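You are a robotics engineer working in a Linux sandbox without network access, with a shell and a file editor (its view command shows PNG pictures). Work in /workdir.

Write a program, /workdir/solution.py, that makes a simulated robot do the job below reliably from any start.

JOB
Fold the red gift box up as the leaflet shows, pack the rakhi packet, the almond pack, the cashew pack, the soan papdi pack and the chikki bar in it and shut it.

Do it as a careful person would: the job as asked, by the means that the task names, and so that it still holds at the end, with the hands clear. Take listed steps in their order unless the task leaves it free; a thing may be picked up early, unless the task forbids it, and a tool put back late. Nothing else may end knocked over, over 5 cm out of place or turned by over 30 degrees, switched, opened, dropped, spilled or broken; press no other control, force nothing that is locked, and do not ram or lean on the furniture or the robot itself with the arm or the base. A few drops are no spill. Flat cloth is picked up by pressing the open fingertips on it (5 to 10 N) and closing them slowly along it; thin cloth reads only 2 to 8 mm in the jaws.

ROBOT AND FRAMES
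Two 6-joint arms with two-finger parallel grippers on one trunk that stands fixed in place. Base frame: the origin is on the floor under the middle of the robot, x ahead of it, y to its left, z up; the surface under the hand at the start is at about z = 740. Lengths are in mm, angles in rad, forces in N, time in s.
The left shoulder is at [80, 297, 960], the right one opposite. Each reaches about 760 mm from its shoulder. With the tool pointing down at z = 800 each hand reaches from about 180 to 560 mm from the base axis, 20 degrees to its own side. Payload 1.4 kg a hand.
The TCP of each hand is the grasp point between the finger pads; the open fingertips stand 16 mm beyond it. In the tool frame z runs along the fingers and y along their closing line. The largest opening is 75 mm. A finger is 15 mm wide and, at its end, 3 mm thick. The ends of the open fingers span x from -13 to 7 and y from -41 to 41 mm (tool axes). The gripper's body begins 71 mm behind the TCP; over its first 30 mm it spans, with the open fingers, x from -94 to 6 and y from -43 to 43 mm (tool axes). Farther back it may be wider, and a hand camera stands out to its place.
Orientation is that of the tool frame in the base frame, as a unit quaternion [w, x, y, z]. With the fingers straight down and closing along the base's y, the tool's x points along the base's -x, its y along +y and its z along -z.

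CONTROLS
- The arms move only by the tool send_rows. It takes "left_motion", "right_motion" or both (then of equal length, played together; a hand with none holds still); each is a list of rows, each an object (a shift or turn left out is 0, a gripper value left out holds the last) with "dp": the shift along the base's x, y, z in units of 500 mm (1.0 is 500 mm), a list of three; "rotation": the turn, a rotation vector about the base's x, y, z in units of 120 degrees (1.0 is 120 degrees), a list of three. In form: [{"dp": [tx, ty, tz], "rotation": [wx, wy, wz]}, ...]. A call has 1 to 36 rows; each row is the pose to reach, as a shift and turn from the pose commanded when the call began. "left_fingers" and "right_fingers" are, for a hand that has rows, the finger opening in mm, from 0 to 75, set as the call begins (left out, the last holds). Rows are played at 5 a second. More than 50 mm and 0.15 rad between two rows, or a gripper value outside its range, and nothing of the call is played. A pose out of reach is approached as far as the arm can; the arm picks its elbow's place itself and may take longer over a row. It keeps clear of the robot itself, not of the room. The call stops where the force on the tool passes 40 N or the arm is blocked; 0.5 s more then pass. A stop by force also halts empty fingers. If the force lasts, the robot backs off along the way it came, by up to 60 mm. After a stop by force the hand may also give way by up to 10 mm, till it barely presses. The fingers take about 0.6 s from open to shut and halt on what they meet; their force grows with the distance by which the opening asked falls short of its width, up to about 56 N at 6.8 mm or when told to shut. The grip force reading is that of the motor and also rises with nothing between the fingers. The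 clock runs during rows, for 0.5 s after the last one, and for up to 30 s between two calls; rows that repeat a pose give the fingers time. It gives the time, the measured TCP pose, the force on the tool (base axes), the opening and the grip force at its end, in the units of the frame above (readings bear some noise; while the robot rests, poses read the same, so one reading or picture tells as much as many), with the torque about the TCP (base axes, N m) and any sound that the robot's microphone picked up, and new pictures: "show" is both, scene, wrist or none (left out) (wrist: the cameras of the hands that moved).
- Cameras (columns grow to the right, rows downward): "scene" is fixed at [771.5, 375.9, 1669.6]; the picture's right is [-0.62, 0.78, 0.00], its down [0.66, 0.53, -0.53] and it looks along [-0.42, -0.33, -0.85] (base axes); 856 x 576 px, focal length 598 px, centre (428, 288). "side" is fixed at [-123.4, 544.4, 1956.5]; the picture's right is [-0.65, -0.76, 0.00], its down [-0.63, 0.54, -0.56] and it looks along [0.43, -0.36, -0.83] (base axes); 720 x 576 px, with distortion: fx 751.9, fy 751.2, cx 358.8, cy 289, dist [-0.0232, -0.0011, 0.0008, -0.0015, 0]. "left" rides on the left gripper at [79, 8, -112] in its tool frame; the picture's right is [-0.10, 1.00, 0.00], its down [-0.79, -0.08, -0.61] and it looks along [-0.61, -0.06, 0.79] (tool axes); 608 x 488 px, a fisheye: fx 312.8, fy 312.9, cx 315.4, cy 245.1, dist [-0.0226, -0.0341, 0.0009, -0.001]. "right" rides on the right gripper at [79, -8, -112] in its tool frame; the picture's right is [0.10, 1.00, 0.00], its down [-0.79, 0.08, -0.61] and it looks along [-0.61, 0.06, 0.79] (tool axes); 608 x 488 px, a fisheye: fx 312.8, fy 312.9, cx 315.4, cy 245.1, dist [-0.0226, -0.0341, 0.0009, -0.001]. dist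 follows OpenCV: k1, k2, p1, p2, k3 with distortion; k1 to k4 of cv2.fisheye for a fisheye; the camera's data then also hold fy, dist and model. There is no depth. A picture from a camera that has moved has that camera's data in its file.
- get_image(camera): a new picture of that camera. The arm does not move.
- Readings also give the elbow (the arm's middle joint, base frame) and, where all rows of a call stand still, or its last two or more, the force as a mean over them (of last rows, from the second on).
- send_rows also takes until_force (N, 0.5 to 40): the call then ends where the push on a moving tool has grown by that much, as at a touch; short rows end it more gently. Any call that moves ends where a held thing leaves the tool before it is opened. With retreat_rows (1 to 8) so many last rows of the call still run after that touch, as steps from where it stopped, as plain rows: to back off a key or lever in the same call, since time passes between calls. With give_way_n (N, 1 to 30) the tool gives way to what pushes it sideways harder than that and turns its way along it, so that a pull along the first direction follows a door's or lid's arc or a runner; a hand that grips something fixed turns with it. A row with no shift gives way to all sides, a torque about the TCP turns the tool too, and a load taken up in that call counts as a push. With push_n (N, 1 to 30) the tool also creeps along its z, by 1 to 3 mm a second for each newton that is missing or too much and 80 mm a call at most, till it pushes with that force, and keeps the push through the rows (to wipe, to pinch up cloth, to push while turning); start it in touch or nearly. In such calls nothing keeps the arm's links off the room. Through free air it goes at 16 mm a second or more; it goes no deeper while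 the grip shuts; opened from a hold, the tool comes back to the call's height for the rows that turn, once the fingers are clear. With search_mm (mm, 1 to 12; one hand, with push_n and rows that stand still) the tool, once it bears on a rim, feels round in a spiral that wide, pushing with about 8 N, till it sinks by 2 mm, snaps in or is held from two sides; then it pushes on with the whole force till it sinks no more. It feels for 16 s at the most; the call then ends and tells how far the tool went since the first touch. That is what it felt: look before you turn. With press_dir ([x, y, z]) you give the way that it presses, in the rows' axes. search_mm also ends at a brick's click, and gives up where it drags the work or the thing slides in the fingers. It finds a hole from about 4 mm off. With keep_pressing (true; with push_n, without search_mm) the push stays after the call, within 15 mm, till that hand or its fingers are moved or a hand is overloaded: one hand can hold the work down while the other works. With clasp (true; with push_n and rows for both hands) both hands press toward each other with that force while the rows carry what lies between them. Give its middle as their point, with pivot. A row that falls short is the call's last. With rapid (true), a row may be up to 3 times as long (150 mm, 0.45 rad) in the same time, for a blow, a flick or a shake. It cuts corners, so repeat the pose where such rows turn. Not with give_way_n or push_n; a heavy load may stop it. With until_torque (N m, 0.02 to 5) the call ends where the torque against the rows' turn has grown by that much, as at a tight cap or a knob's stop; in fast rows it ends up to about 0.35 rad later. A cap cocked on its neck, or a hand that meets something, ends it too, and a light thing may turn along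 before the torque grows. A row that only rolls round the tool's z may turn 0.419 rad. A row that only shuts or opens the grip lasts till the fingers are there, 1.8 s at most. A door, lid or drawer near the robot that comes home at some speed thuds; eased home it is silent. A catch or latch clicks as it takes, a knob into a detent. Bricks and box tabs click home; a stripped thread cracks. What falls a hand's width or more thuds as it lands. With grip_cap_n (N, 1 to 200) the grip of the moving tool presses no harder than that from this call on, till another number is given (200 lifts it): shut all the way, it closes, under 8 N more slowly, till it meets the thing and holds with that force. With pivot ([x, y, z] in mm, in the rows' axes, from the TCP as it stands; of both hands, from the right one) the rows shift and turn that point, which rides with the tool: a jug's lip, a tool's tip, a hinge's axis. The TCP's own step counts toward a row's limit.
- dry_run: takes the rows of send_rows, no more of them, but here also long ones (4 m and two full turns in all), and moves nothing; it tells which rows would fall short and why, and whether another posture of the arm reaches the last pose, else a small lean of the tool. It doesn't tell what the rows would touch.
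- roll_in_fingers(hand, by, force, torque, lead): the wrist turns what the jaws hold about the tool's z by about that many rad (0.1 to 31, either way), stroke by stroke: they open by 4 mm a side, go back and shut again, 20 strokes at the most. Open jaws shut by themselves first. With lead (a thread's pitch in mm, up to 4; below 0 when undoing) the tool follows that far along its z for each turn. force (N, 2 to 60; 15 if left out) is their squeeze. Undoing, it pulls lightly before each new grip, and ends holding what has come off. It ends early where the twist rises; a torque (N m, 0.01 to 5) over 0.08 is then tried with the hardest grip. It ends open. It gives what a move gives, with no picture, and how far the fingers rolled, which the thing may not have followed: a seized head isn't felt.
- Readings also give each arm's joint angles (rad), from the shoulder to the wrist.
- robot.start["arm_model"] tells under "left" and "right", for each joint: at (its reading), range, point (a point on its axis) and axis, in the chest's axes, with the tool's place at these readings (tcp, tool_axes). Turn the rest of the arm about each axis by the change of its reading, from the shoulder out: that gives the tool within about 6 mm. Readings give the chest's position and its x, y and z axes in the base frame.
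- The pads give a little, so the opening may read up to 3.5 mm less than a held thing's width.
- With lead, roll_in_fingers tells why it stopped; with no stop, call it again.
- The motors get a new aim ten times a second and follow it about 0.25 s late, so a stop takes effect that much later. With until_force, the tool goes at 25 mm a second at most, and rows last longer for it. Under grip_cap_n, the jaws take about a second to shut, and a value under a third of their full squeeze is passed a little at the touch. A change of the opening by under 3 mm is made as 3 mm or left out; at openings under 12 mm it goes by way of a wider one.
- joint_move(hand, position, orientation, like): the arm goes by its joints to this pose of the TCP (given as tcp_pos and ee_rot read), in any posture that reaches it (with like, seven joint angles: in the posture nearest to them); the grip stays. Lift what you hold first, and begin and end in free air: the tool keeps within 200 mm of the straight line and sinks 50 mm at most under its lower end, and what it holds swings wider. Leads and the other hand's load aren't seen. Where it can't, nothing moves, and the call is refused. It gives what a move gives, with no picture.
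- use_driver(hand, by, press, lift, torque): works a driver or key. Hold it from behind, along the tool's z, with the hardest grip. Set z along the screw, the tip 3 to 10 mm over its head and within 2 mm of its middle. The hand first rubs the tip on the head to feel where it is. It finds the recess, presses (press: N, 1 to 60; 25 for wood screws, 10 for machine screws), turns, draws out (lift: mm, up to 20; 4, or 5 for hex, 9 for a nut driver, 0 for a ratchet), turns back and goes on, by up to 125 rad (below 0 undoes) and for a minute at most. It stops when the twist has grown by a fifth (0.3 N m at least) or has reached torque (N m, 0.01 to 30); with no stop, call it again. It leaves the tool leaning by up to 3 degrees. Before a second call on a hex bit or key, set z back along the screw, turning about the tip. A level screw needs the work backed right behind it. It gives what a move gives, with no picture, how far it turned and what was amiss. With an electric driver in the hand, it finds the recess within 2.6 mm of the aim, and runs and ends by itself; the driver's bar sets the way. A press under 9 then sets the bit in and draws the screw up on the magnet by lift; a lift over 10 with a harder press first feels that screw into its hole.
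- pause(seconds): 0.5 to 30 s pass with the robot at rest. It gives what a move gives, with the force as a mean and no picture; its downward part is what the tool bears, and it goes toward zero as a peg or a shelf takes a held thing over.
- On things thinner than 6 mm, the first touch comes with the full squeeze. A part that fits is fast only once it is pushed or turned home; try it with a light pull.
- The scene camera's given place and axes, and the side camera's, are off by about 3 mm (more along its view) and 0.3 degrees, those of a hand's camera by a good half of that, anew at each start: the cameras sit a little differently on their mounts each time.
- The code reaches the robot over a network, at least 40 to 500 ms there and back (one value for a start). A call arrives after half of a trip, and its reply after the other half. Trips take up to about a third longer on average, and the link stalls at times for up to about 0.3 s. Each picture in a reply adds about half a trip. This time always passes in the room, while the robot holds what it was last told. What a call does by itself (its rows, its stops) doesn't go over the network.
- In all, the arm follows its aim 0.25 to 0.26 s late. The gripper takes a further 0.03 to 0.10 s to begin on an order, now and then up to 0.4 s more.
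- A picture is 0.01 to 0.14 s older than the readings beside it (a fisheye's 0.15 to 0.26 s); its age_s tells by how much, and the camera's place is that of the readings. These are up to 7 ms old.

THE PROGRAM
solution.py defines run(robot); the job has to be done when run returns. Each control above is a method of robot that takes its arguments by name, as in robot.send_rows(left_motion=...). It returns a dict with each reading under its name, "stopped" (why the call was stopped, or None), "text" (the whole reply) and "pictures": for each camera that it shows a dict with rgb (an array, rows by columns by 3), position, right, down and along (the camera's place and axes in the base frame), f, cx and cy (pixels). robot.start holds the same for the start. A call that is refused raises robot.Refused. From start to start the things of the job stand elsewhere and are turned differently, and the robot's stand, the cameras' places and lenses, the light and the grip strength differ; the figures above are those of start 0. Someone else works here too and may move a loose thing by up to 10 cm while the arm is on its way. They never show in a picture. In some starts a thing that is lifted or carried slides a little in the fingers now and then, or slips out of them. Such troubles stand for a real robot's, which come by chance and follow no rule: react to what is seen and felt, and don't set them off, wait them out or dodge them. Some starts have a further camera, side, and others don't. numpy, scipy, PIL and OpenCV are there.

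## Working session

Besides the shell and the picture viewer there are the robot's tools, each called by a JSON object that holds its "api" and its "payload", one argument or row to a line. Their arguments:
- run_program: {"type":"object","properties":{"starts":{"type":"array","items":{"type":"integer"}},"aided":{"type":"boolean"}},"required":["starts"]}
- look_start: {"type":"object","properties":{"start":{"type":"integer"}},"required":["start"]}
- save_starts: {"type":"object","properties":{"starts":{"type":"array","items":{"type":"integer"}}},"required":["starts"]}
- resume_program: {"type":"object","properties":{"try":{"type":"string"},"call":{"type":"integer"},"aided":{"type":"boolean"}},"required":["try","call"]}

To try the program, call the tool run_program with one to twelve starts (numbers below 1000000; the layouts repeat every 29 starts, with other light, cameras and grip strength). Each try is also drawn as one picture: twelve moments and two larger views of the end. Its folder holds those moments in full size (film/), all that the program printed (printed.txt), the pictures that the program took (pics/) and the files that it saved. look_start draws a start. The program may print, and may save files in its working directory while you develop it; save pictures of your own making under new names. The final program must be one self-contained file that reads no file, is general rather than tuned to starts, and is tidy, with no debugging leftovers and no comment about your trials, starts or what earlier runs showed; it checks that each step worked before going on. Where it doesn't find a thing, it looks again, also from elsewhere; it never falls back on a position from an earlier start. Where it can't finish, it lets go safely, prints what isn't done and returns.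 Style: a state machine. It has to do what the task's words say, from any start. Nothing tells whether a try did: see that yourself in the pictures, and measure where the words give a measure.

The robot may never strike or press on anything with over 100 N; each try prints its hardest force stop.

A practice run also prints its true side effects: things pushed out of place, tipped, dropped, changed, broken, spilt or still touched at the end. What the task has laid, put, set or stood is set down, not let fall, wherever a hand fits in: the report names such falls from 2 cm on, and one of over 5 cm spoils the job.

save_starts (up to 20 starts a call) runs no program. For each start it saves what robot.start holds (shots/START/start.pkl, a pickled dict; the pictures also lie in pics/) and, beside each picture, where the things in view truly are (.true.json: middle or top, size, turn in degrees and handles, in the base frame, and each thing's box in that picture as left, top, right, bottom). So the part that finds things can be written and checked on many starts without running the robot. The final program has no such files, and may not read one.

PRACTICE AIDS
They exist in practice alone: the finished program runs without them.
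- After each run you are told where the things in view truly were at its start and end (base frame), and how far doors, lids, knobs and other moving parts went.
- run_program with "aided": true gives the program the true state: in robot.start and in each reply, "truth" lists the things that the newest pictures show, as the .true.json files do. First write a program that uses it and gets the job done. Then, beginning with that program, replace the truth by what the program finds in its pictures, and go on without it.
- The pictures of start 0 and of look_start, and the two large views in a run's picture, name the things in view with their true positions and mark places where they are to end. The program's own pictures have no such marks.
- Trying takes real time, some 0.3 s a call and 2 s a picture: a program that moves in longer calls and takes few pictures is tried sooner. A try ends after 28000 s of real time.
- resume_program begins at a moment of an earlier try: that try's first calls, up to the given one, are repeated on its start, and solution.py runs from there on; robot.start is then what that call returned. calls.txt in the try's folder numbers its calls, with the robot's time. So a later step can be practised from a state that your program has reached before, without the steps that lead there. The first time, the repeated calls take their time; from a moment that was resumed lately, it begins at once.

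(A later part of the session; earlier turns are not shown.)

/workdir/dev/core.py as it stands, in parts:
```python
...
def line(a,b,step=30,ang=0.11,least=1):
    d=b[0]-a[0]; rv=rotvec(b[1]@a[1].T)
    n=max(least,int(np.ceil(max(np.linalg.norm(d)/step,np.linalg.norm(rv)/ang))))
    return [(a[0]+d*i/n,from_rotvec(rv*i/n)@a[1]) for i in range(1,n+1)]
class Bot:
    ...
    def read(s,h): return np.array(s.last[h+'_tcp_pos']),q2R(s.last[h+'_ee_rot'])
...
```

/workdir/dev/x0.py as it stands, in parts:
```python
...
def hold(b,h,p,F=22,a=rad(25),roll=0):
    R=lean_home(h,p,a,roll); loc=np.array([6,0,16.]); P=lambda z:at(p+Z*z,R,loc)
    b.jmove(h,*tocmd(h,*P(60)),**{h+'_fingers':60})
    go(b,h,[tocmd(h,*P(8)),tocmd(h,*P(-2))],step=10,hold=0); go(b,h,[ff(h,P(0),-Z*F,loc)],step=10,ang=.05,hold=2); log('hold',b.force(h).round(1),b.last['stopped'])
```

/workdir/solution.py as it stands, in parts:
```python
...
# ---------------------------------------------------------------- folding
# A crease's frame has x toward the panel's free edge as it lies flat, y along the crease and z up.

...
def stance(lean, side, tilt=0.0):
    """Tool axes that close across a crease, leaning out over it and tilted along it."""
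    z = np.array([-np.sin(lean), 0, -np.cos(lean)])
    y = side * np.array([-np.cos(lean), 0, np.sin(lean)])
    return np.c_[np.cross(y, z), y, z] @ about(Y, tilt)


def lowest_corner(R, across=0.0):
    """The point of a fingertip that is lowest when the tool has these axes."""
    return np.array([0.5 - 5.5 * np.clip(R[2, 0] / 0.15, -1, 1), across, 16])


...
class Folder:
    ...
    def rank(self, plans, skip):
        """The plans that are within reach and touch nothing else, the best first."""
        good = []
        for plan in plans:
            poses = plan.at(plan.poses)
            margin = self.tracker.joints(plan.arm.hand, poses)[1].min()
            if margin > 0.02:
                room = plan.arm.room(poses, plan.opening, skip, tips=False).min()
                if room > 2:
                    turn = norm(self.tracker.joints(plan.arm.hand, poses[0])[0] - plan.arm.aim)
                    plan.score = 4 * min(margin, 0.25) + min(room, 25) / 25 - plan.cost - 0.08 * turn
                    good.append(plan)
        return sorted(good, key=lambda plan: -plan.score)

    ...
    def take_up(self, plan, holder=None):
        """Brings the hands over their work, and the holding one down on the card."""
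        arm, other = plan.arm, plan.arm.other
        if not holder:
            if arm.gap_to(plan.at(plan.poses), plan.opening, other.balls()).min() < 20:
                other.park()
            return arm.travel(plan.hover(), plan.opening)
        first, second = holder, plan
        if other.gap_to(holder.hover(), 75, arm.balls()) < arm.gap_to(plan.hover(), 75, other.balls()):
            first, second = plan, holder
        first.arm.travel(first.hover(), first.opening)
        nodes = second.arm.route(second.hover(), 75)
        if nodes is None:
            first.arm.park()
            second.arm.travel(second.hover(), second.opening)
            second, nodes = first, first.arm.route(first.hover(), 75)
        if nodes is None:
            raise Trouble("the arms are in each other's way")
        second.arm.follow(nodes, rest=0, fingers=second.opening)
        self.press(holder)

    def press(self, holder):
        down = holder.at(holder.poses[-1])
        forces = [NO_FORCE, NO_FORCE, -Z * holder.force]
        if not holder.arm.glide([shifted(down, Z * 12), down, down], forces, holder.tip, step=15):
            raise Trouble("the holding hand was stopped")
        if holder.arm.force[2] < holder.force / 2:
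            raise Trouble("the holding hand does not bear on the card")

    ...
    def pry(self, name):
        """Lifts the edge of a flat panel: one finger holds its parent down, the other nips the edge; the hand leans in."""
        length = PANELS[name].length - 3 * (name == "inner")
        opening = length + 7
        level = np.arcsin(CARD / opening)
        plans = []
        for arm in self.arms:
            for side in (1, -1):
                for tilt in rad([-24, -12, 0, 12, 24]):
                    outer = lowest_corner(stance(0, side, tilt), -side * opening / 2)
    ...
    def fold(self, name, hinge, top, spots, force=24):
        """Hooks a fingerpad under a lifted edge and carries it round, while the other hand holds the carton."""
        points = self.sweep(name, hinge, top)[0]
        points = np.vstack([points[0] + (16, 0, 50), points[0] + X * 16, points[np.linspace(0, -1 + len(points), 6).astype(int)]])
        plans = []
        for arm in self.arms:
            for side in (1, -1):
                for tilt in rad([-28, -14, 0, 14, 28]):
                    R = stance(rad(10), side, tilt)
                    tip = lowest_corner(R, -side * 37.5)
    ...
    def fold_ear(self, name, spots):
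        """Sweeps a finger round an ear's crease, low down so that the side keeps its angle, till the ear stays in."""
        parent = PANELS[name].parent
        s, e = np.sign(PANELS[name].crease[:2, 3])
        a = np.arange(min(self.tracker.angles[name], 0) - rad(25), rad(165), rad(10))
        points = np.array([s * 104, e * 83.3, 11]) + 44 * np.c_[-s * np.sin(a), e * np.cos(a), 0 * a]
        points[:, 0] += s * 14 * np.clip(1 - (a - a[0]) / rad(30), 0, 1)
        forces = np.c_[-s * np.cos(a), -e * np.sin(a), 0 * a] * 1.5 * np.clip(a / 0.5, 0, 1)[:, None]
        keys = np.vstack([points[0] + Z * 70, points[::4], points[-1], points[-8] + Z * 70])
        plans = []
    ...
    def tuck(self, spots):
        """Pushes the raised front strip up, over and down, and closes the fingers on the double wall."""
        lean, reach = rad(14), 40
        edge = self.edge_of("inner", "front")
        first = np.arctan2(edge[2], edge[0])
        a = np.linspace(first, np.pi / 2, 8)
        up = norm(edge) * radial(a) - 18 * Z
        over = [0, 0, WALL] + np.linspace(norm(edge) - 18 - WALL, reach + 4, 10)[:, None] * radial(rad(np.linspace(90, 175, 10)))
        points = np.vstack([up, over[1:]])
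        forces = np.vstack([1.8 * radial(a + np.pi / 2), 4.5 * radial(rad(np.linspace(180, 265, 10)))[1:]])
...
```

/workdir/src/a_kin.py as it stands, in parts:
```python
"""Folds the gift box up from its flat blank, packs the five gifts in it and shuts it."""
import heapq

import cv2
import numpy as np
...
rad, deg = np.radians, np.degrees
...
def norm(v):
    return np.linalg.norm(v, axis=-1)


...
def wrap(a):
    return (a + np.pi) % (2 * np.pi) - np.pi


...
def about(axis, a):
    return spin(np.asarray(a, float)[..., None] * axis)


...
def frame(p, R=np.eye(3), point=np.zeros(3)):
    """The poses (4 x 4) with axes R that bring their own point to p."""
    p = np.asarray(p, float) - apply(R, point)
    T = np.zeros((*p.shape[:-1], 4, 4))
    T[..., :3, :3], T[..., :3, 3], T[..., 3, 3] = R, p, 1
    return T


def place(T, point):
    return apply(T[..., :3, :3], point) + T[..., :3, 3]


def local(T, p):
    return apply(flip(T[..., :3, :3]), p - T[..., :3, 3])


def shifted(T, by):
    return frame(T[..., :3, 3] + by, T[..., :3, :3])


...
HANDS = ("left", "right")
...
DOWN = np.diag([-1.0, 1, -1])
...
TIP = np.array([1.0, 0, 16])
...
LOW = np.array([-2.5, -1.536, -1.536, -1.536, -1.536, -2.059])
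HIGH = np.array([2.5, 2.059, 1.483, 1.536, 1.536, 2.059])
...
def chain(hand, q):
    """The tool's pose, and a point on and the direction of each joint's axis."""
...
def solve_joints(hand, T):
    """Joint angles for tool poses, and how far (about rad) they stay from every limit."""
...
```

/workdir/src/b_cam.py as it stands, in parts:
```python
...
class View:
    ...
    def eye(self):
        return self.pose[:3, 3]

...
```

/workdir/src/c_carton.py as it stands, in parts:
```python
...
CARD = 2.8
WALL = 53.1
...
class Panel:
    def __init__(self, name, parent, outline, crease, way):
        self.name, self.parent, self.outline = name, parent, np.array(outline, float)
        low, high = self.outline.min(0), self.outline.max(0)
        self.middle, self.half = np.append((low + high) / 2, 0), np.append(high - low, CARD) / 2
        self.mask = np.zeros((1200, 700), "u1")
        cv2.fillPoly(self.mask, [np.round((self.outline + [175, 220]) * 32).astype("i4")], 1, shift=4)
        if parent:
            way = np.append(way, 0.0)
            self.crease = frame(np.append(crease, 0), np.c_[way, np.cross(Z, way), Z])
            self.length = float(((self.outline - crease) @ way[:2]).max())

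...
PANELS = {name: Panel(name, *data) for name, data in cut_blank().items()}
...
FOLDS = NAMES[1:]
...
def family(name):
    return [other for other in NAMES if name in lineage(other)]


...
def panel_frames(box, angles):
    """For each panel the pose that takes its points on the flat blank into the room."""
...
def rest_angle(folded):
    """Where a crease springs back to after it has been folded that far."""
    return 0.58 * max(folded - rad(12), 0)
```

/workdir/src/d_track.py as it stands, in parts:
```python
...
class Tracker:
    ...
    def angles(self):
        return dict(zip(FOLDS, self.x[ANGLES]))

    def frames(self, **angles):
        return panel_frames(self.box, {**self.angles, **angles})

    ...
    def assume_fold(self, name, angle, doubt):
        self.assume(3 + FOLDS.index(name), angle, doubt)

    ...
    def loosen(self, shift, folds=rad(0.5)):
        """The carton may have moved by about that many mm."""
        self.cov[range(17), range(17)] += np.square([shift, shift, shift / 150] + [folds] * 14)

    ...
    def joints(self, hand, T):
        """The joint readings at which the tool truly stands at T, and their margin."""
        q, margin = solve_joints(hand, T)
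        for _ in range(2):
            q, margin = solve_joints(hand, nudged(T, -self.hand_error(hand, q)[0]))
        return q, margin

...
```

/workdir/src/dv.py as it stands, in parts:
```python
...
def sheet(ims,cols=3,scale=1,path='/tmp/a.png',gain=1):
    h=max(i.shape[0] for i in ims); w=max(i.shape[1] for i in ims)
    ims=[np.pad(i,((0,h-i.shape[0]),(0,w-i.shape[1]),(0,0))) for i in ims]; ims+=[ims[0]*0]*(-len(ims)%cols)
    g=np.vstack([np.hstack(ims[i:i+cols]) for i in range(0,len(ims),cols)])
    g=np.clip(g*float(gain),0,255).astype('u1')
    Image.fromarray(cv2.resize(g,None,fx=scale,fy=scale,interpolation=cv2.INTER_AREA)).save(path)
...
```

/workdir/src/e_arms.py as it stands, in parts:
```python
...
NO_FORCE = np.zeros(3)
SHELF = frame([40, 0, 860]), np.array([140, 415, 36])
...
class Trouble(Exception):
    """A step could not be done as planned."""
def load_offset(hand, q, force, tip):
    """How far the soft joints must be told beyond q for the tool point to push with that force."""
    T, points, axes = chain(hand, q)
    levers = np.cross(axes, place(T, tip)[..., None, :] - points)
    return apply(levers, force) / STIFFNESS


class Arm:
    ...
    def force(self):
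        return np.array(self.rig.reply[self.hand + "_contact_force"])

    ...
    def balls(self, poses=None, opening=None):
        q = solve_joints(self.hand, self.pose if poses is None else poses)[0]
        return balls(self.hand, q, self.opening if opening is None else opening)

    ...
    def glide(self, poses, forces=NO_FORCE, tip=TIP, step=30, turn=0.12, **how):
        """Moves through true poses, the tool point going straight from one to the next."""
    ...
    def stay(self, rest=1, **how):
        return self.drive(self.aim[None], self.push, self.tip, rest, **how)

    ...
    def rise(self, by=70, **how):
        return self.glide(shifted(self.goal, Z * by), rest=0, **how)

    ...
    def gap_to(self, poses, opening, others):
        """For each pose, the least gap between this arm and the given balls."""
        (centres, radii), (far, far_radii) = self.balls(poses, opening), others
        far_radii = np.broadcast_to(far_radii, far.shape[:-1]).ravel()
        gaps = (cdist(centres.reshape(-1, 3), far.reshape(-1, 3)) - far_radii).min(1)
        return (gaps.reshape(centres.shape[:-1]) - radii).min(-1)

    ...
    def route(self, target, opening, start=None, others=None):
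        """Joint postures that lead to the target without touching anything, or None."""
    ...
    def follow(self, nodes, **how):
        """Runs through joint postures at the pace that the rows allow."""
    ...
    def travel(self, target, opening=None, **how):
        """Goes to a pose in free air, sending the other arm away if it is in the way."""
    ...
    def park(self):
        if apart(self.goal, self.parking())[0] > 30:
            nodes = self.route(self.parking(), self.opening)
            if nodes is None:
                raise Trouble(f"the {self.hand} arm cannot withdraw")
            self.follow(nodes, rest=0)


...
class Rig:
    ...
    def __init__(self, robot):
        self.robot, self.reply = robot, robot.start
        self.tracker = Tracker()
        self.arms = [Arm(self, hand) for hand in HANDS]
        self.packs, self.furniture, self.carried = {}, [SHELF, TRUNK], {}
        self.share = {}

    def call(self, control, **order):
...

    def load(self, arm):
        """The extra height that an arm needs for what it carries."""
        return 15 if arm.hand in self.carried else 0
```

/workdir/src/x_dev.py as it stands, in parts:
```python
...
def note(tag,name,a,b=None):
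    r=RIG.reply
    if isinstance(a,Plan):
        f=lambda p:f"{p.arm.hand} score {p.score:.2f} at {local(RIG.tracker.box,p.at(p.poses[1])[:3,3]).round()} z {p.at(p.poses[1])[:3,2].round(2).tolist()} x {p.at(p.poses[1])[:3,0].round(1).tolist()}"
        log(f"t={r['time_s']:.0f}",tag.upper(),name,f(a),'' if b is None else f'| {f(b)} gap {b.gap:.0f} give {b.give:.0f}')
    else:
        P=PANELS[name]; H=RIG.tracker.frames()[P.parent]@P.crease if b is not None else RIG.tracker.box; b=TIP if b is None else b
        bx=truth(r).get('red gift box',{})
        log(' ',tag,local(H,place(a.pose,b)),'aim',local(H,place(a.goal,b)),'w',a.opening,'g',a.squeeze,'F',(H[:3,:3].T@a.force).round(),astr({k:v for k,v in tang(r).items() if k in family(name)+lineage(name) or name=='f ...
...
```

View /tmp/a.png

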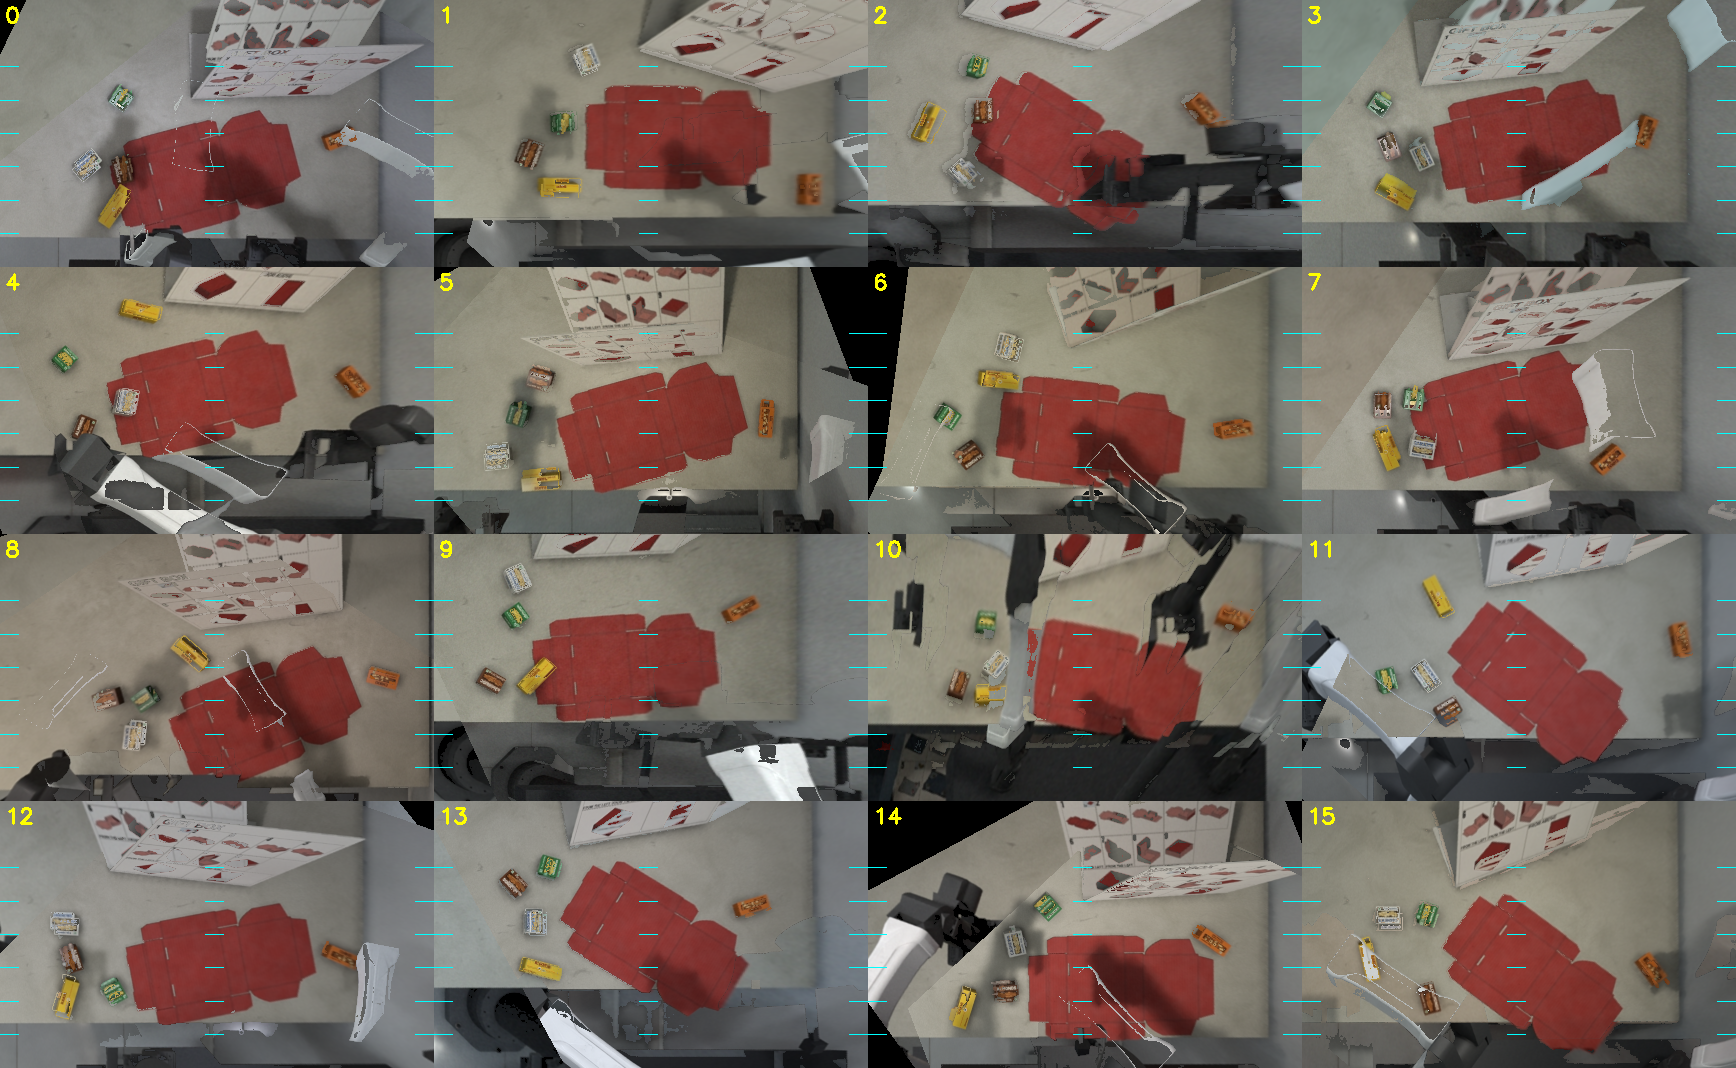

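```bash
cd /workdir/src; cat > f_fold.py <<'E'
from e_arms import *  #DEV
# ---------------------------------------------------------------- ways to work the card
# A crease's frame has x toward the panel's free edge as it lies flat, y along the crease and z up.

CREASE_MOMENT = 1.0  # N mm for each mm of crease
ALONG = {"side": (-58, 0, 58), "wing": (-22, 22), "flap": (-50, 0, 50), "inner": (-18, 18), "lid": (-45, 0, 45)}


def stance(lean, side, tilt=0.0):
    """Tool axes that close across a crease, leaning out over it and tilted along it."""
    z = np.array([-np.sin(lean), 0, -np.cos(lean)])
    y = side * np.array([-np.cos(lean), 0, np.sin(lean)])
    return np.c_[np.cross(y, z), y, z] @ about(Y, tilt)


def lowest_corner(R, across=0.0):
    """The point of a fingertip that is lowest when the tool has these axes."""
    return np.array([0.5 - 5.5 * np.clip(R[2, 0] / 0.15, -1, 1), across, 16])


def radial(a):
    return np.stack([np.cos(a), 0 * a, np.sin(a)], -1)


def some(rows, count):
    return rows[np.linspace(0, len(rows) - 1, count).round().astype(int)]


def crease_frame(frames, name):
    return frames[PANELS[name].parent] @ PANELS[name].crease


def edge_of(frames, name, hinge):
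    """The lower corner of a panel's free edge, in the frame of the crease that is to bend."""
    panel = PANELS[name]
    point = place(panel.crease, (panel.length, 0, -CARD / 2))
    return local(crease_frame(frames, hinge), place(frames[name], point)) * (1, 0, 1)


class Way:
    """Key poses of the working hand, the first clear of the work, with a cost and what else the step needs."""

    def __init__(self, poses, opening, cost=0.0, **details):
        self.poses, self.opening, self.cost = np.array(poses), opening, cost
        self.__dict__.update(details)


class Step:
    """The ways to do a step, in the frame of a crease or (None) of the box; and where the other hand may hold."""

    def __init__(self, title, crease, ways, touches, spots=(), force=24):
        self.title, self.crease, self.ways, self.touches = title, crease, ways, touches
        self.spots, self.force = spots, force
        self.poses, self.costs = np.array([way.poses for way in ways]), np.array([way.cost for way in ways])

    def origin(self, frames):
        return crease_frame(frames, self.crease) if self.crease else shifted(frames["floor"], -Z * CARD / 2)


def pry_step(name):
    length = PANELS[name].length
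    opening = length + 7
    level = np.arcsin(CARD / opening)
    keys = [((0, 0, 45), 0), ((7, 0, 0), rad(6)), ((-1.5, 0, 0), rad(6)), ((-1.5, 0, 0), level), ((-18, 0, 42), -0.75)]
    ways = []
    for side, tilt, along in product((1, -1), rad([-24, -12, 0, 12, 24]), ALONG[name.rstrip("+-")]):
        outer = lowest_corner(stance(0, side, tilt), -side * opening / 2)
        edge = np.array([length, along, -CARD / 2])
        poses = [frame(edge + by, stance(lean, side, tilt), outer) for by, lean in keys]
        ways.append(Way(poses, opening, abs(along) / 300 + 4 * abs(tilt), side=side, tilt=tilt, outer=outer, level=level))
    return Step("pry up " + name, name, ways, family(name))


def sweep(edge, hinge, last, lean, overhang=False):
    """The fingertip's way and push that carry an edge round a crease, up to the angle last."""
    first, radius = np.arctan2(edge[2], edge[0]), norm(edge)
    depth = np.clip(edge[2] + CARD / 2 + 20 * overhang, 4, 11 if radius < 80 else 16)
    a = np.linspace(first, last, int((last - first) * radius / (5 if radius < 80 else 10)) + 2)
    points = radius * radial(a) - depth * radial(np.maximum(a, np.pi / 2 - lean))
    moment = CREASE_MOMENT * 2 * abs(PANELS[hinge].crease[:3, 1]) @ PANELS[hinge].half
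    turning = moment / norm(points) * np.clip(0.3 + (a - first) / rad(20), 0, 1)
    grip = np.clip(2 - (a + lean - rad(10)) / rad(35), 0, 1) * (4 if radius < 80 else 2.5)
    return points, turning[:, None] * radial(a + np.pi / 2) - grip[:, None] * radial(a)


def fold_step(name, hinge, edge, last, spots):
    ways = []
    for lean in rad([10, 1]):
        points = sweep(edge, hinge, last, lean)[0]
        points = np.vstack([points[0] + (8, 0, 50), points[0] + X * 12, some(points, 6)])
        for side, tilt, along in product((1, -1), rad([-30, -15, 0, 15, 30]), ALONG[name.rstrip("+-")]):
            R = stance(lean, side, tilt)
            tip = lowest_corner(R, -side * 37.5)
            ways.append(Way(frame(points + Y * along, R, tip), 75, abs(along) / 200 + abs(tilt) / 2 + (lean < 0.1),
                            R=R, tip=tip, along=along, lean=lean))
    return Step("fold " + hinge, hinge, ways, family(hinge), spots)


def ear_sweep(name, angle):
    """The fingertip's way and push round an ear's crease, in the box's frame."""
    s, e = np.sign(PANELS[name].crease[:2, 3])
    a = np.arange(min(angle, 0) - rad(12), rad(165), rad(10))
    points = np.array([s * 104, e * 83.3, 11]) + 44 * np.c_[-s * np.sin(a), e * np.cos(a), 0 * a]
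    points[:, 0] += s * 10 * np.clip(1 - (a - a[0]) / rad(30), 0, 1)
    return points, np.c_[-s * np.cos(a), -e * np.sin(a), 0 * a] * 1.5 * np.clip(a / 0.5, 0, 1)[:, None]


def ear_step(name, angle):
    s, e = np.sign(PANELS[name].crease[:2, 3])
    points = ear_sweep(name, angle)[0]
    keys = np.vstack([points[0] + Z * 62, some(points, 5), points[-10] + Z * 62])
    tip, ways = np.array([6, -s * e * 37.5, 16]), []
    for heading, tilt, lean in product(rad([-40, -20, 0, 20, 40]), rad([0, 14, 28]), rad([10, 1])):
        R = about(Z, (s < 0) * np.pi + heading) @ stance(lean, s * e, tilt)
        ways.append(Way(frame(keys, R, tip), 75, abs(heading) + abs(tilt - 0.2) + (lean < 0.1), R=R, tip=tip))
    spots = [(x, y, 0) for x in (-40, 0, 40) for y in ((40, 115, 170) if e < 0 else (-40, -110))]
    return Step("fold " + name, None, ways, [name] + family(PANELS[name].parent), spots, 16)


def tuck_sweep(edge):
    """The way and push of the finger's back that take the front strip up and over, in the front crease's frame."""
    a, b = np.linspace(np.arctan2(edge[2], edge[0]), np.pi / 2, 8), rad(np.linspace(100, 175, 9))
    over = Z * WALL + np.linspace(norm(edge) - 18 - WALL, 44, 9)[:, None] * radial(b)
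    return (np.vstack([norm(edge) * radial(a) - 18 * Z, over]),
            np.vstack([1.8 * radial(a + np.pi / 2), 4.5 * radial(b + np.pi / 2)]))


def tuck_step(edge):
    points, ways = tuck_sweep(edge)[0], []
    keys = np.vstack([points[0] + (18, 0, 45), points[0] + X * 18, some(points, 5), (-12, 0, 22)])
    for side, tilt in product((1, -1), rad([-24, -12, 0, 12, 24])):
        R = stance(rad(14), side, tilt)
        tip = lowest_corner(R, side * 25)
        ways.append(Way(frame(keys, R, tip), 46, abs(tilt), R=R, tip=tip, side=side, tilt=tilt))
    spots = [(x, y, 0) for x in (-20, 0, 20) for y in (50, 65)]
    return Step("tuck in the front", "front", ways, family("front") + ["fore+", "fore-"], spots, 18)


def holding_spots(hinge):
    """Where (x, y, cost) the card can be held down while that crease is bent."""
    if hinge in ("front", "back"):
        return [(x, y * (1 if hinge == "front" else -1), 0) for x in (-35, 0, 35) for y in (25, 50)]
    if hinge == "flap":
        return [(x, y, 0) for x in (-35, 0, 35) for y in (170, 190)]
    s = np.sign(PANELS[hinge].crease[0, 3])
    rows = (-62, 0, 62) if "side" in hinge else (175, 215, 260)
    return [(-s * x, y, abs(x - 20) / 100) for x in (-25, 5, 35) for y in rows]


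class Plan:
    """A way, given to an arm."""

    def __init__(self, arm, origin, way, score):
        self.arm, self.origin, self.score = arm, origin, score
        self.__dict__.update(way.__dict__)

    def at(self, poses):
        return self.origin() @ np.array(poses)

    def hover(self):
        return self.at(self.poses[0])


class Planner:
    """Finds which hand can do a step, and how, and brings the hands there."""

    def __init__(self, rig):
        self.rig, self.tracker, self.arms = rig, rig.tracker, rig.arms

    def rank(self, step):
        """The plans that are within reach and touch nothing else, the best first."""
        def origin():
            return step.origin(self.tracker.frames())

        plans, poses = [], origin() @ step.poses
        for arm in self.arms:
            q, margin = self.tracker.joints(arm.hand, poses)
            i = np.flatnonzero(margin.min(1) > 0.02)
            room = arm.room(poses[i], step.ways[0].opening, step.touches, tips=False).min(1)
            score = 4 * np.minimum(margin[i].min(1), 0.25) + np.minimum(room, 14) / 14 - step.costs[i]
            score -= 0.08 * norm(q[i, 0] - arm.aim)
            plans += [Plan(arm, origin, step.ways[k], value) for k, value in zip(i[room > 2], score[room > 2])]
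        return sorted(plans, key=lambda plan: -plan.score)

    def holds(self, arm, step):
        """The poses in which an arm can press the card down at the step's spots, with fingertips and scores."""
        box = self.tracker.box
        spots = np.array([spot for spot in step.spots if self.rig.supported(place(box, (*spot[:2], 0)), 35)])
        axes = [about(Z, a) @ DOWN @ about(Y, b) for a in rad(np.arange(0, 360, 20)) for b in rad([-30, -15, 12, 28])]
        tips = np.tile([lowest_corner(R) for R in axes], (len(spots), 1))
        spots = np.repeat(spots.reshape(-1, 3), len(axes), 0)
        poses = box @ frame(spots * (1, 1, 0) + Z * CARD, np.tile(axes, (len(spots) // len(axes), 1, 1)), tips)
        q, margin = self.tracker.joints(arm.hand, poses)
        pressing = q + load_offset(arm.hand, q, -Z * step.force, TIP)
        give = norm(chain(arm.hand, pressing)[0][:, :3, 3] - poses[:, :3, 3])
        margin = np.minimum.reduce([margin, np.minimum(pressing - LOW, HIGH - pressing).min(1),
                                    self.tracker.joints(arm.hand, shifted(poses, Z * 55))[1]])
        i = np.flatnonzero((margin > 0.05) & (give < 150))
        room = arm.room(poses[i], 50)
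        i, room = i[room > 3], room[room > 3]
        score = np.minimum(room, 12) / 12 + 3 * np.minimum(margin[i], 0.2) - give[i] / 150 - spots[i, 2]
        return poses[i], tips[i], score - 0.08 * norm(q[i] - arm.aim)

    def choose(self, step):
        """The best plan for the step and the holding hand's plan that goes with it; or None."""
        plans, pairs, holds = self.rank(step), [], {}
        if plans and not step.spots:
            return plans[0], None
        for plan in plans[:16]:
            arm = plan.arm.other
            poses, tips, score = holds[arm] = holds.get(arm) or self.holds(arm, step)
            if not len(poses):
                continue
            swept = plan.arm.balls(plan.at(plan.poses), plan.opening)
            gap = np.minimum(*(arm.gap_to(shifted(poses, Z * up), 50, swept) for up in (0, 50)))
            score = score + np.minimum(gap, 40) / 20 - 9 * (gap < 10)
            k = score.argmax()
            if gap[k] >= 10:
                pose = np.linalg.inv(self.tracker.box) @ poses[k]
                way = Way([shifted(pose, Z * 55), pose], 50, tip=tips[k], force=step.force, gap=gap[k])
                pairs.append((plan, Plan(arm, lambda: self.tracker.box, way, score[k])))
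            if len(pairs) == 4:
                break
        return max(pairs, key=lambda pair: pair[0].score + pair[1].score, default=None)

    def take_up(self, step):
        """Brings the working hand over its work and the holding one down on the card; returns their plans."""
        pair = self.choose(step)
        if pair is None:
            raise Trouble("the hands cannot get there to " + step.title)
        plan, holder = pair
        arm, other = plan.arm, plan.arm.other
        note(step.title, "", plan, holder)  #DEV
        if not holder:
            if arm.gap_to(plan.at(plan.poses), plan.opening, other.balls()).min() < 20:
                other.park()
            arm.travel(plan.hover(), plan.opening)
            return pair
        first, second = holder, plan
        if other.gap_to(holder.hover(), 75, arm.balls()) < arm.gap_to(plan.hover(), 75, other.balls()):
            first, second = plan, holder
        first.arm.travel(first.hover(), first.opening)
        nodes = second.arm.route(second.hover(), 75)
        if nodes is None:
            first.arm.park()
            second.arm.travel(second.hover(), second.opening)
            second, nodes = first, first.arm.route(first.hover(), 75)
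        if nodes is None:
            raise Trouble("the arms are in each other's way")
        second.arm.follow(nodes, rest=0, fingers=second.opening)
        self.press(holder)
        return pair

    def press(self, holder):
        down = holder.at(holder.poses[-1])
        forces = [NO_FORCE, NO_FORCE, -Z * holder.force]
        if not holder.arm.glide([shifted(down, Z * 12), down, down], forces, holder.tip, step=15, rest=0):
            raise Trouble("the holding hand was stopped")
        if holder.arm.force[2] < holder.force / 2:
            raise Trouble("the holding hand does not bear on the card")

    def let_go(self, holder):
        arm = holder.arm
        arm.glide([arm.goal, shifted(arm.goal, Z * 10), shifted(arm.goal, Z * 60)], tip=holder.tip, rest=0)


class Folder(Planner):
    """The steps that bend card."""

    def crease(self, name):
        return crease_frame(self.tracker.frames(), name)

    def edge(self, name, hinge):
        return edge_of(self.tracker.frames(), name, hinge)

    def pry(self, name):
        """Lifts the edge of a flat panel: one finger holds its parent down, the other nips the edge; the hand leans in."""
        plan = self.take_up(pry_step(name))[0]
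        arm, outer, inner, length = plan.arm, plan.outer, plan.outer * (1, -1, 1), PANELS[name].length
        arm.glide(plan.at(shifted(plan.poses[1], Z * 14)), step=20, look=True)
        inward = -self.crease(name)[:3, 0]
        arm.glide(plan.at([shifted(plan.poses[1], Z * 5), *plan.poses[1:3]]),
                  [NO_FORCE, -Z * 2.5, -Z * 2.5 + inward], outer, step=4, rest=0)
        for _ in range(2):
            short = local(self.crease(name), place(arm.pose, outer))[0] - length + 1
            note("edge", name, arm, outer)  #DEV
            if short < 0.5:
                break
            arm.glide(shifted(arm.goal, inward * (short + 1)), arm.push, outer, rest=0)
        aim = shifted(plan.poses[3], X * np.clip(short, -5, 0))
        arm.glide(plan.at([aim, aim]), [-Z * 3, -Z * 24], inner * (1, 0.7, 1), turn=0.05, rest=0)
        note("press", name, arm, outer)  #DEV
        arm.stay(2, fingers=length - 4, cap=10)
        pivot, reached = place(aim, inner), 0.0
        note("nip", name, arm, outer)  #DEV
        for leans in rad(np.arange(1, 43)).reshape(6, -1):
            poses = [frame(pivot, stance(plan.level - lean, plan.side, plan.tilt), inner) for lean in leans]
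            whole = arm.glide(plan.at(poses), -Z * 24, inner, rest=0)
            if not whole or arm.squeeze < 2.5 or arm.opening < length - 2:
                break
            reached = leans[-1] * 1.1
        note(f"lean {deg(reached):.0f}", name, arm, inner)  #DEV
        arm.glide(arm.goal, tip=inner, rest=0, fingers=arm.opening + 6)
        self.tracker.loosen(2.5)
        for panel in ("top", "inner") if name == "inner" else (name,):
            share = 0.5 if name == "inner" else 1
            self.tracker.assume_fold(panel, max(self.tracker.angles[panel], rest_angle(reached * share)), rad(3))
        arm.glide([shifted(arm.goal, Z * 25), plan.at(shifted(plan.poses[0], -X * 15))], look=True)

    def last_angle(self, name, hinge, top):
        """The angle round the hinge at which the panel's edge stands when the hinge is folded to top."""
        edge = self.edge(name, hinge)
        return top if name == hinge else top + np.arctan2(edge[2], edge[0]) - self.tracker.angles[hinge]

    def fold(self, name, hinge, top):
        """Hooks a fingerpad under a lifted edge and carries it round, while the other hand holds the carton."""
        last = self.last_angle(name, hinge, top)
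        plan, holder = self.take_up(fold_step(name, hinge, self.edge(name, hinge), last, holding_spots(hinge)))
        arm = plan.arm

        def poses(points):
            return plan.at(frame(points + Y * plan.along, plan.R, plan.tip))

        arm.glide(plan.at(shifted(plan.poses[1], Z * 14)), tip=plan.tip, step=20, look=True)
        points, forces = sweep(self.edge(name, hinge), hinge, last, plan.lean)
        forces = forces @ self.crease(hinge)[:3, :3].T
        on_table = -Z * 2.5 * (points[0, 2] < 2)
        arm.glide(poses(points[0] + [X * 12, X * 4, 0 * X]), [on_table, on_table, forces[0] + on_table], plan.tip,
                  step=6, rest=0)
        note("hook", hinge, arm, plan.tip)  #DEV
        for part in np.array_split(np.arange(len(points)), 3):  #DEV
            arm.glide(poses(points[part]), forces[part], plan.tip, rest=0); note("sweep", hinge, arm, plan.tip)  #DEV
        #FIN arm.glide(poses(points), forces, plan.tip, rest=0)
        wanted = aimed = np.arctan2(points[-1, 2], points[-1, 0])
        for _ in range(3):
            x, _, z = local(self.crease(hinge), place(arm.pose, plan.tip))
            short = wrap(wanted - np.arctan2(z, x))
            if short < rad(2.5):
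                break
            aimed += min(short, rad(8))
            arm.glide(poses(norm(points[-1]) * radial(aimed)), forces[-1], plan.tip, rest=0)
            note("more", hinge, arm, plan.tip)  #DEV
        rest = max(rest_angle(top), self.tracker.angles[hinge])
        back = points[np.arctan2(points[:, 2], points[:, 0]) > wanted - (top - rest) - rad(14)][::-2]
        away = back[-1] * 1.1 + X * 5
        arm.glide(poses(np.vstack([back, away, away + Z * 35])), tip=plan.tip, rest=0)
        self.tracker.loosen(1)
        self.tracker.assume_fold(hinge, rest, rad(7))
        self.let_go(holder)
        arm.rise(20, look=True)

    def fold_ear(self, name):
        """Sweeps a finger round an ear's crease, low down so that the side keeps its angle, till the ear stays in."""
        plan, holder = self.take_up(ear_step(name, self.tracker.angles[name]))
        arm = plan.arm

        def poses(points):
            return plan.at(frame(points, plan.R, plan.tip))

        arm.stay(look=True)
        points, forces = ear_sweep(name, self.tracker.angles[name])
        forces = forces @ self.tracker.box[:3, :3].T
        for part in np.array_split(np.arange(len(points)), 5):  #DEV
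            arm.glide(poses(points[part]), forces[part], plan.tip, step=12, rest=0); note("sweep", name, arm, None)  #DEV
        #FIN arm.glide(poses(points), forces, plan.tip, step=12, rest=0)
        back = points[:-12:-2]
        arm.glide(poses(np.vstack([back, back[-1] + Z * 65])), tip=plan.tip, rest=0)
        self.tracker.loosen(1, rad(1))
        self.tracker.assume_fold(name, rest_angle(rad(150)), rad(10))
        self.let_go(holder)
        arm.stay(look=True)

    def tuck(self):
        """Pushes the raised front strip up, over and down, and closes the fingers on the double wall."""
        plan, holder = self.take_up(tuck_step(self.edge("inner", "front")))
        arm = plan.arm
        arm.glide(plan.at(plan.poses[1]), tip=plan.tip, step=20, look=True)
        points, forces = tuck_sweep(self.edge("inner", "front"))
        forces = forces @ self.crease("front")[:3, :3].T
        for part in np.array_split(np.arange(len(points)), 3):  #DEV
            arm.glide(plan.at(frame(points[part], plan.R, plan.tip)), forces[part], plan.tip, step=10, rest=0); note("sweep", "front", arm, plan.tip)  #DEV
        #FIN arm.glide(plan.at(frame(points, plan.R, plan.tip)), forces, plan.tip, step=10, rest=0)
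        for down in rad([15, 30, 45, 60, 75, 90]):
            opening = 9.6 + 36 * np.cos(down)
            R = stance(rad(14) * max(1 - down / 0.8, 0), plan.side, plan.tilt)
            tip = lowest_corner(R, plan.side * opening / 2)
            point = (CARD / 2 - opening, 0, WALL - 34 * np.sin(down))
            arm.glide(plan.at(frame(point, R, tip)), -Z * 5 * np.cos(down), tip, step=5, rest=0,
                      fingers=opening if down < 1.5 else 0, cap=25)
            note("down", "front", arm, tip)  #DEV
        arm.stay(3)
        note("shut", "front", arm, tip)  #DEV
        arm.stay(2, fingers=30)
        note("open", "front", arm, tip)  #DEV
        arm.rise(70)
        self.tracker.loosen(1.5, rad(3))
        for name in ("front", "top", "inner", "fore+", "fore-", "side+", "side-"):
            self.tracker.assume_fold(name, np.pi / 2, rad(4))
        self.let_go(holder)
        arm.stay(look=True)


E
python3 - <<'E'
s=open('/workdir/src/a_kin.py').read(); s=s.replace("import heapq\n","import heapq\nfrom itertools import product\n"); open('/workdir/src/a_kin.py','w').write(s)
s=open('/workdir/src/c_carton.py').read(); s=s.replace("self.length = float(((self.outline - crease) @ way[:2]).max())",'self.length = ((self.outline - crease) @ way[:2]).max() - 3 * (name == "inner")  # less its tabs'); open('/workdir/src/c_carton.py','w').write(s)
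s=open('/workdir/src/e_arms.py').read()
s=s.replace("return self.glide(shifted(self.goal, Z * by), rest=0, **how)",'return self.glide(shifted(self.goal, Z * by), rest=int("look" in how), **how)')
s=s.replace("        self.share = {}\n","        self.share, self.table_edge = {}, 180.0\n")
s=s.replace("    def load(self, arm):","    def supported(self, point, by=0):\n        return point[..., 0] > self.table_edge + by\n\n    def load(self, arm):")
open('/workdir/src/e_arms.py','w').write(s)
s=open('/workdir/src/x_dev.py').read(); s=s.replace(" give {b.give:.0f}",""); open('/workdir/src/x_dev.py','w').write(s)
E
cat > t4.py <<'E'
from dv import *
from f_fold import *
A0=dict.fromkeys(FOLDS,0.)
def steps():
    out=[]
    def add(n,st,**a): fr=panel_frames(np.eye(4),{**A0,**a}); out.append((n,st,st.origin(fr)))
    e=lambda L,a:L*radial(np.array(a))
    for n in('side-','side+','wing-','wing+','flap','inner'):
        add('P'+n,pry_step(n))
        if n!='inner': add('F'+n,fold_step(n,n,e(PANELS[n].length,.28),rad(160),()))
    add('Ffront',fold_step('inner','front',e(112,.1),rad(90),()))
    for n in('fore-','fore+','aft-','aft+'): add(n,ear_step(n,rad(-25)))
    add('tuck',tuck_step(e(110,.85)))
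    return out
xs=np.arange(320,471,10); ys=np.arange(-120,221,20); ims=[]; yaws=(150,165,180,195)
S_=steps(); R={}
for yaw in yaws:
    B=frame(np.stack(np.broadcast_arrays(xs[:,None],ys[None],740.),-1),about(Z,rad(yaw)))
    for n,st,O in S_:
        P=B[:,:,None,None]@(O@st.poses); best=np.full(B.shape[:2],-9.)
        for h in HANDS:
            q,m=solve_joints(h,P); m=m.min(-1); ok=m>.04
            C,r=balls(h,q[ok],75); room=(norm(np.maximum(abs(C-SHELF[0][:3,3])-SHELF[1],0))-r).min((-1,-2))
            sc=np.full(m.shape,-9.); sc[ok]=np.where(room>2,4*np.minimum(m[ok],.25),-9); best=np.maximum(best,(sc-st.costs).max(-1))
        R[yaw,n]=best
    R[yaw,'all']=np.min([R[yaw,n] for n,_,_ in S_],0)
for yaw in yaws:
    for n in [s[0] for s in S_]+['all']:
        b=R[yaw,n][::-1,::-1]; im=cv2.applyColorMap(np.clip((b+1.5)/2.5*255,0,255).astype('u1'),cv2.COLORMAP_VIRIDIS)[...,::-1].copy(); im[b<-5]=(90,0,0)
        im=cv2.resize(im,None,fx=9,fy=9,interpolation=cv2.INTER_NEAREST); cv2.line(im,(0,67),(170,67),(255,255,255)); cv2.line(im,(103,0),(103,150),(255,255,255)); cv2.putText(im,f'{yaw} {n}',(2,12),0,.45,(255,255,255)); ims.append(np.pad(im,((2,2),(2,2),(0,0))))
sheet(ims,9)
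E
time python3 t4.py
```

```text
real	0m25.058s
user	0m21.259s
sys	0m3.790s
```

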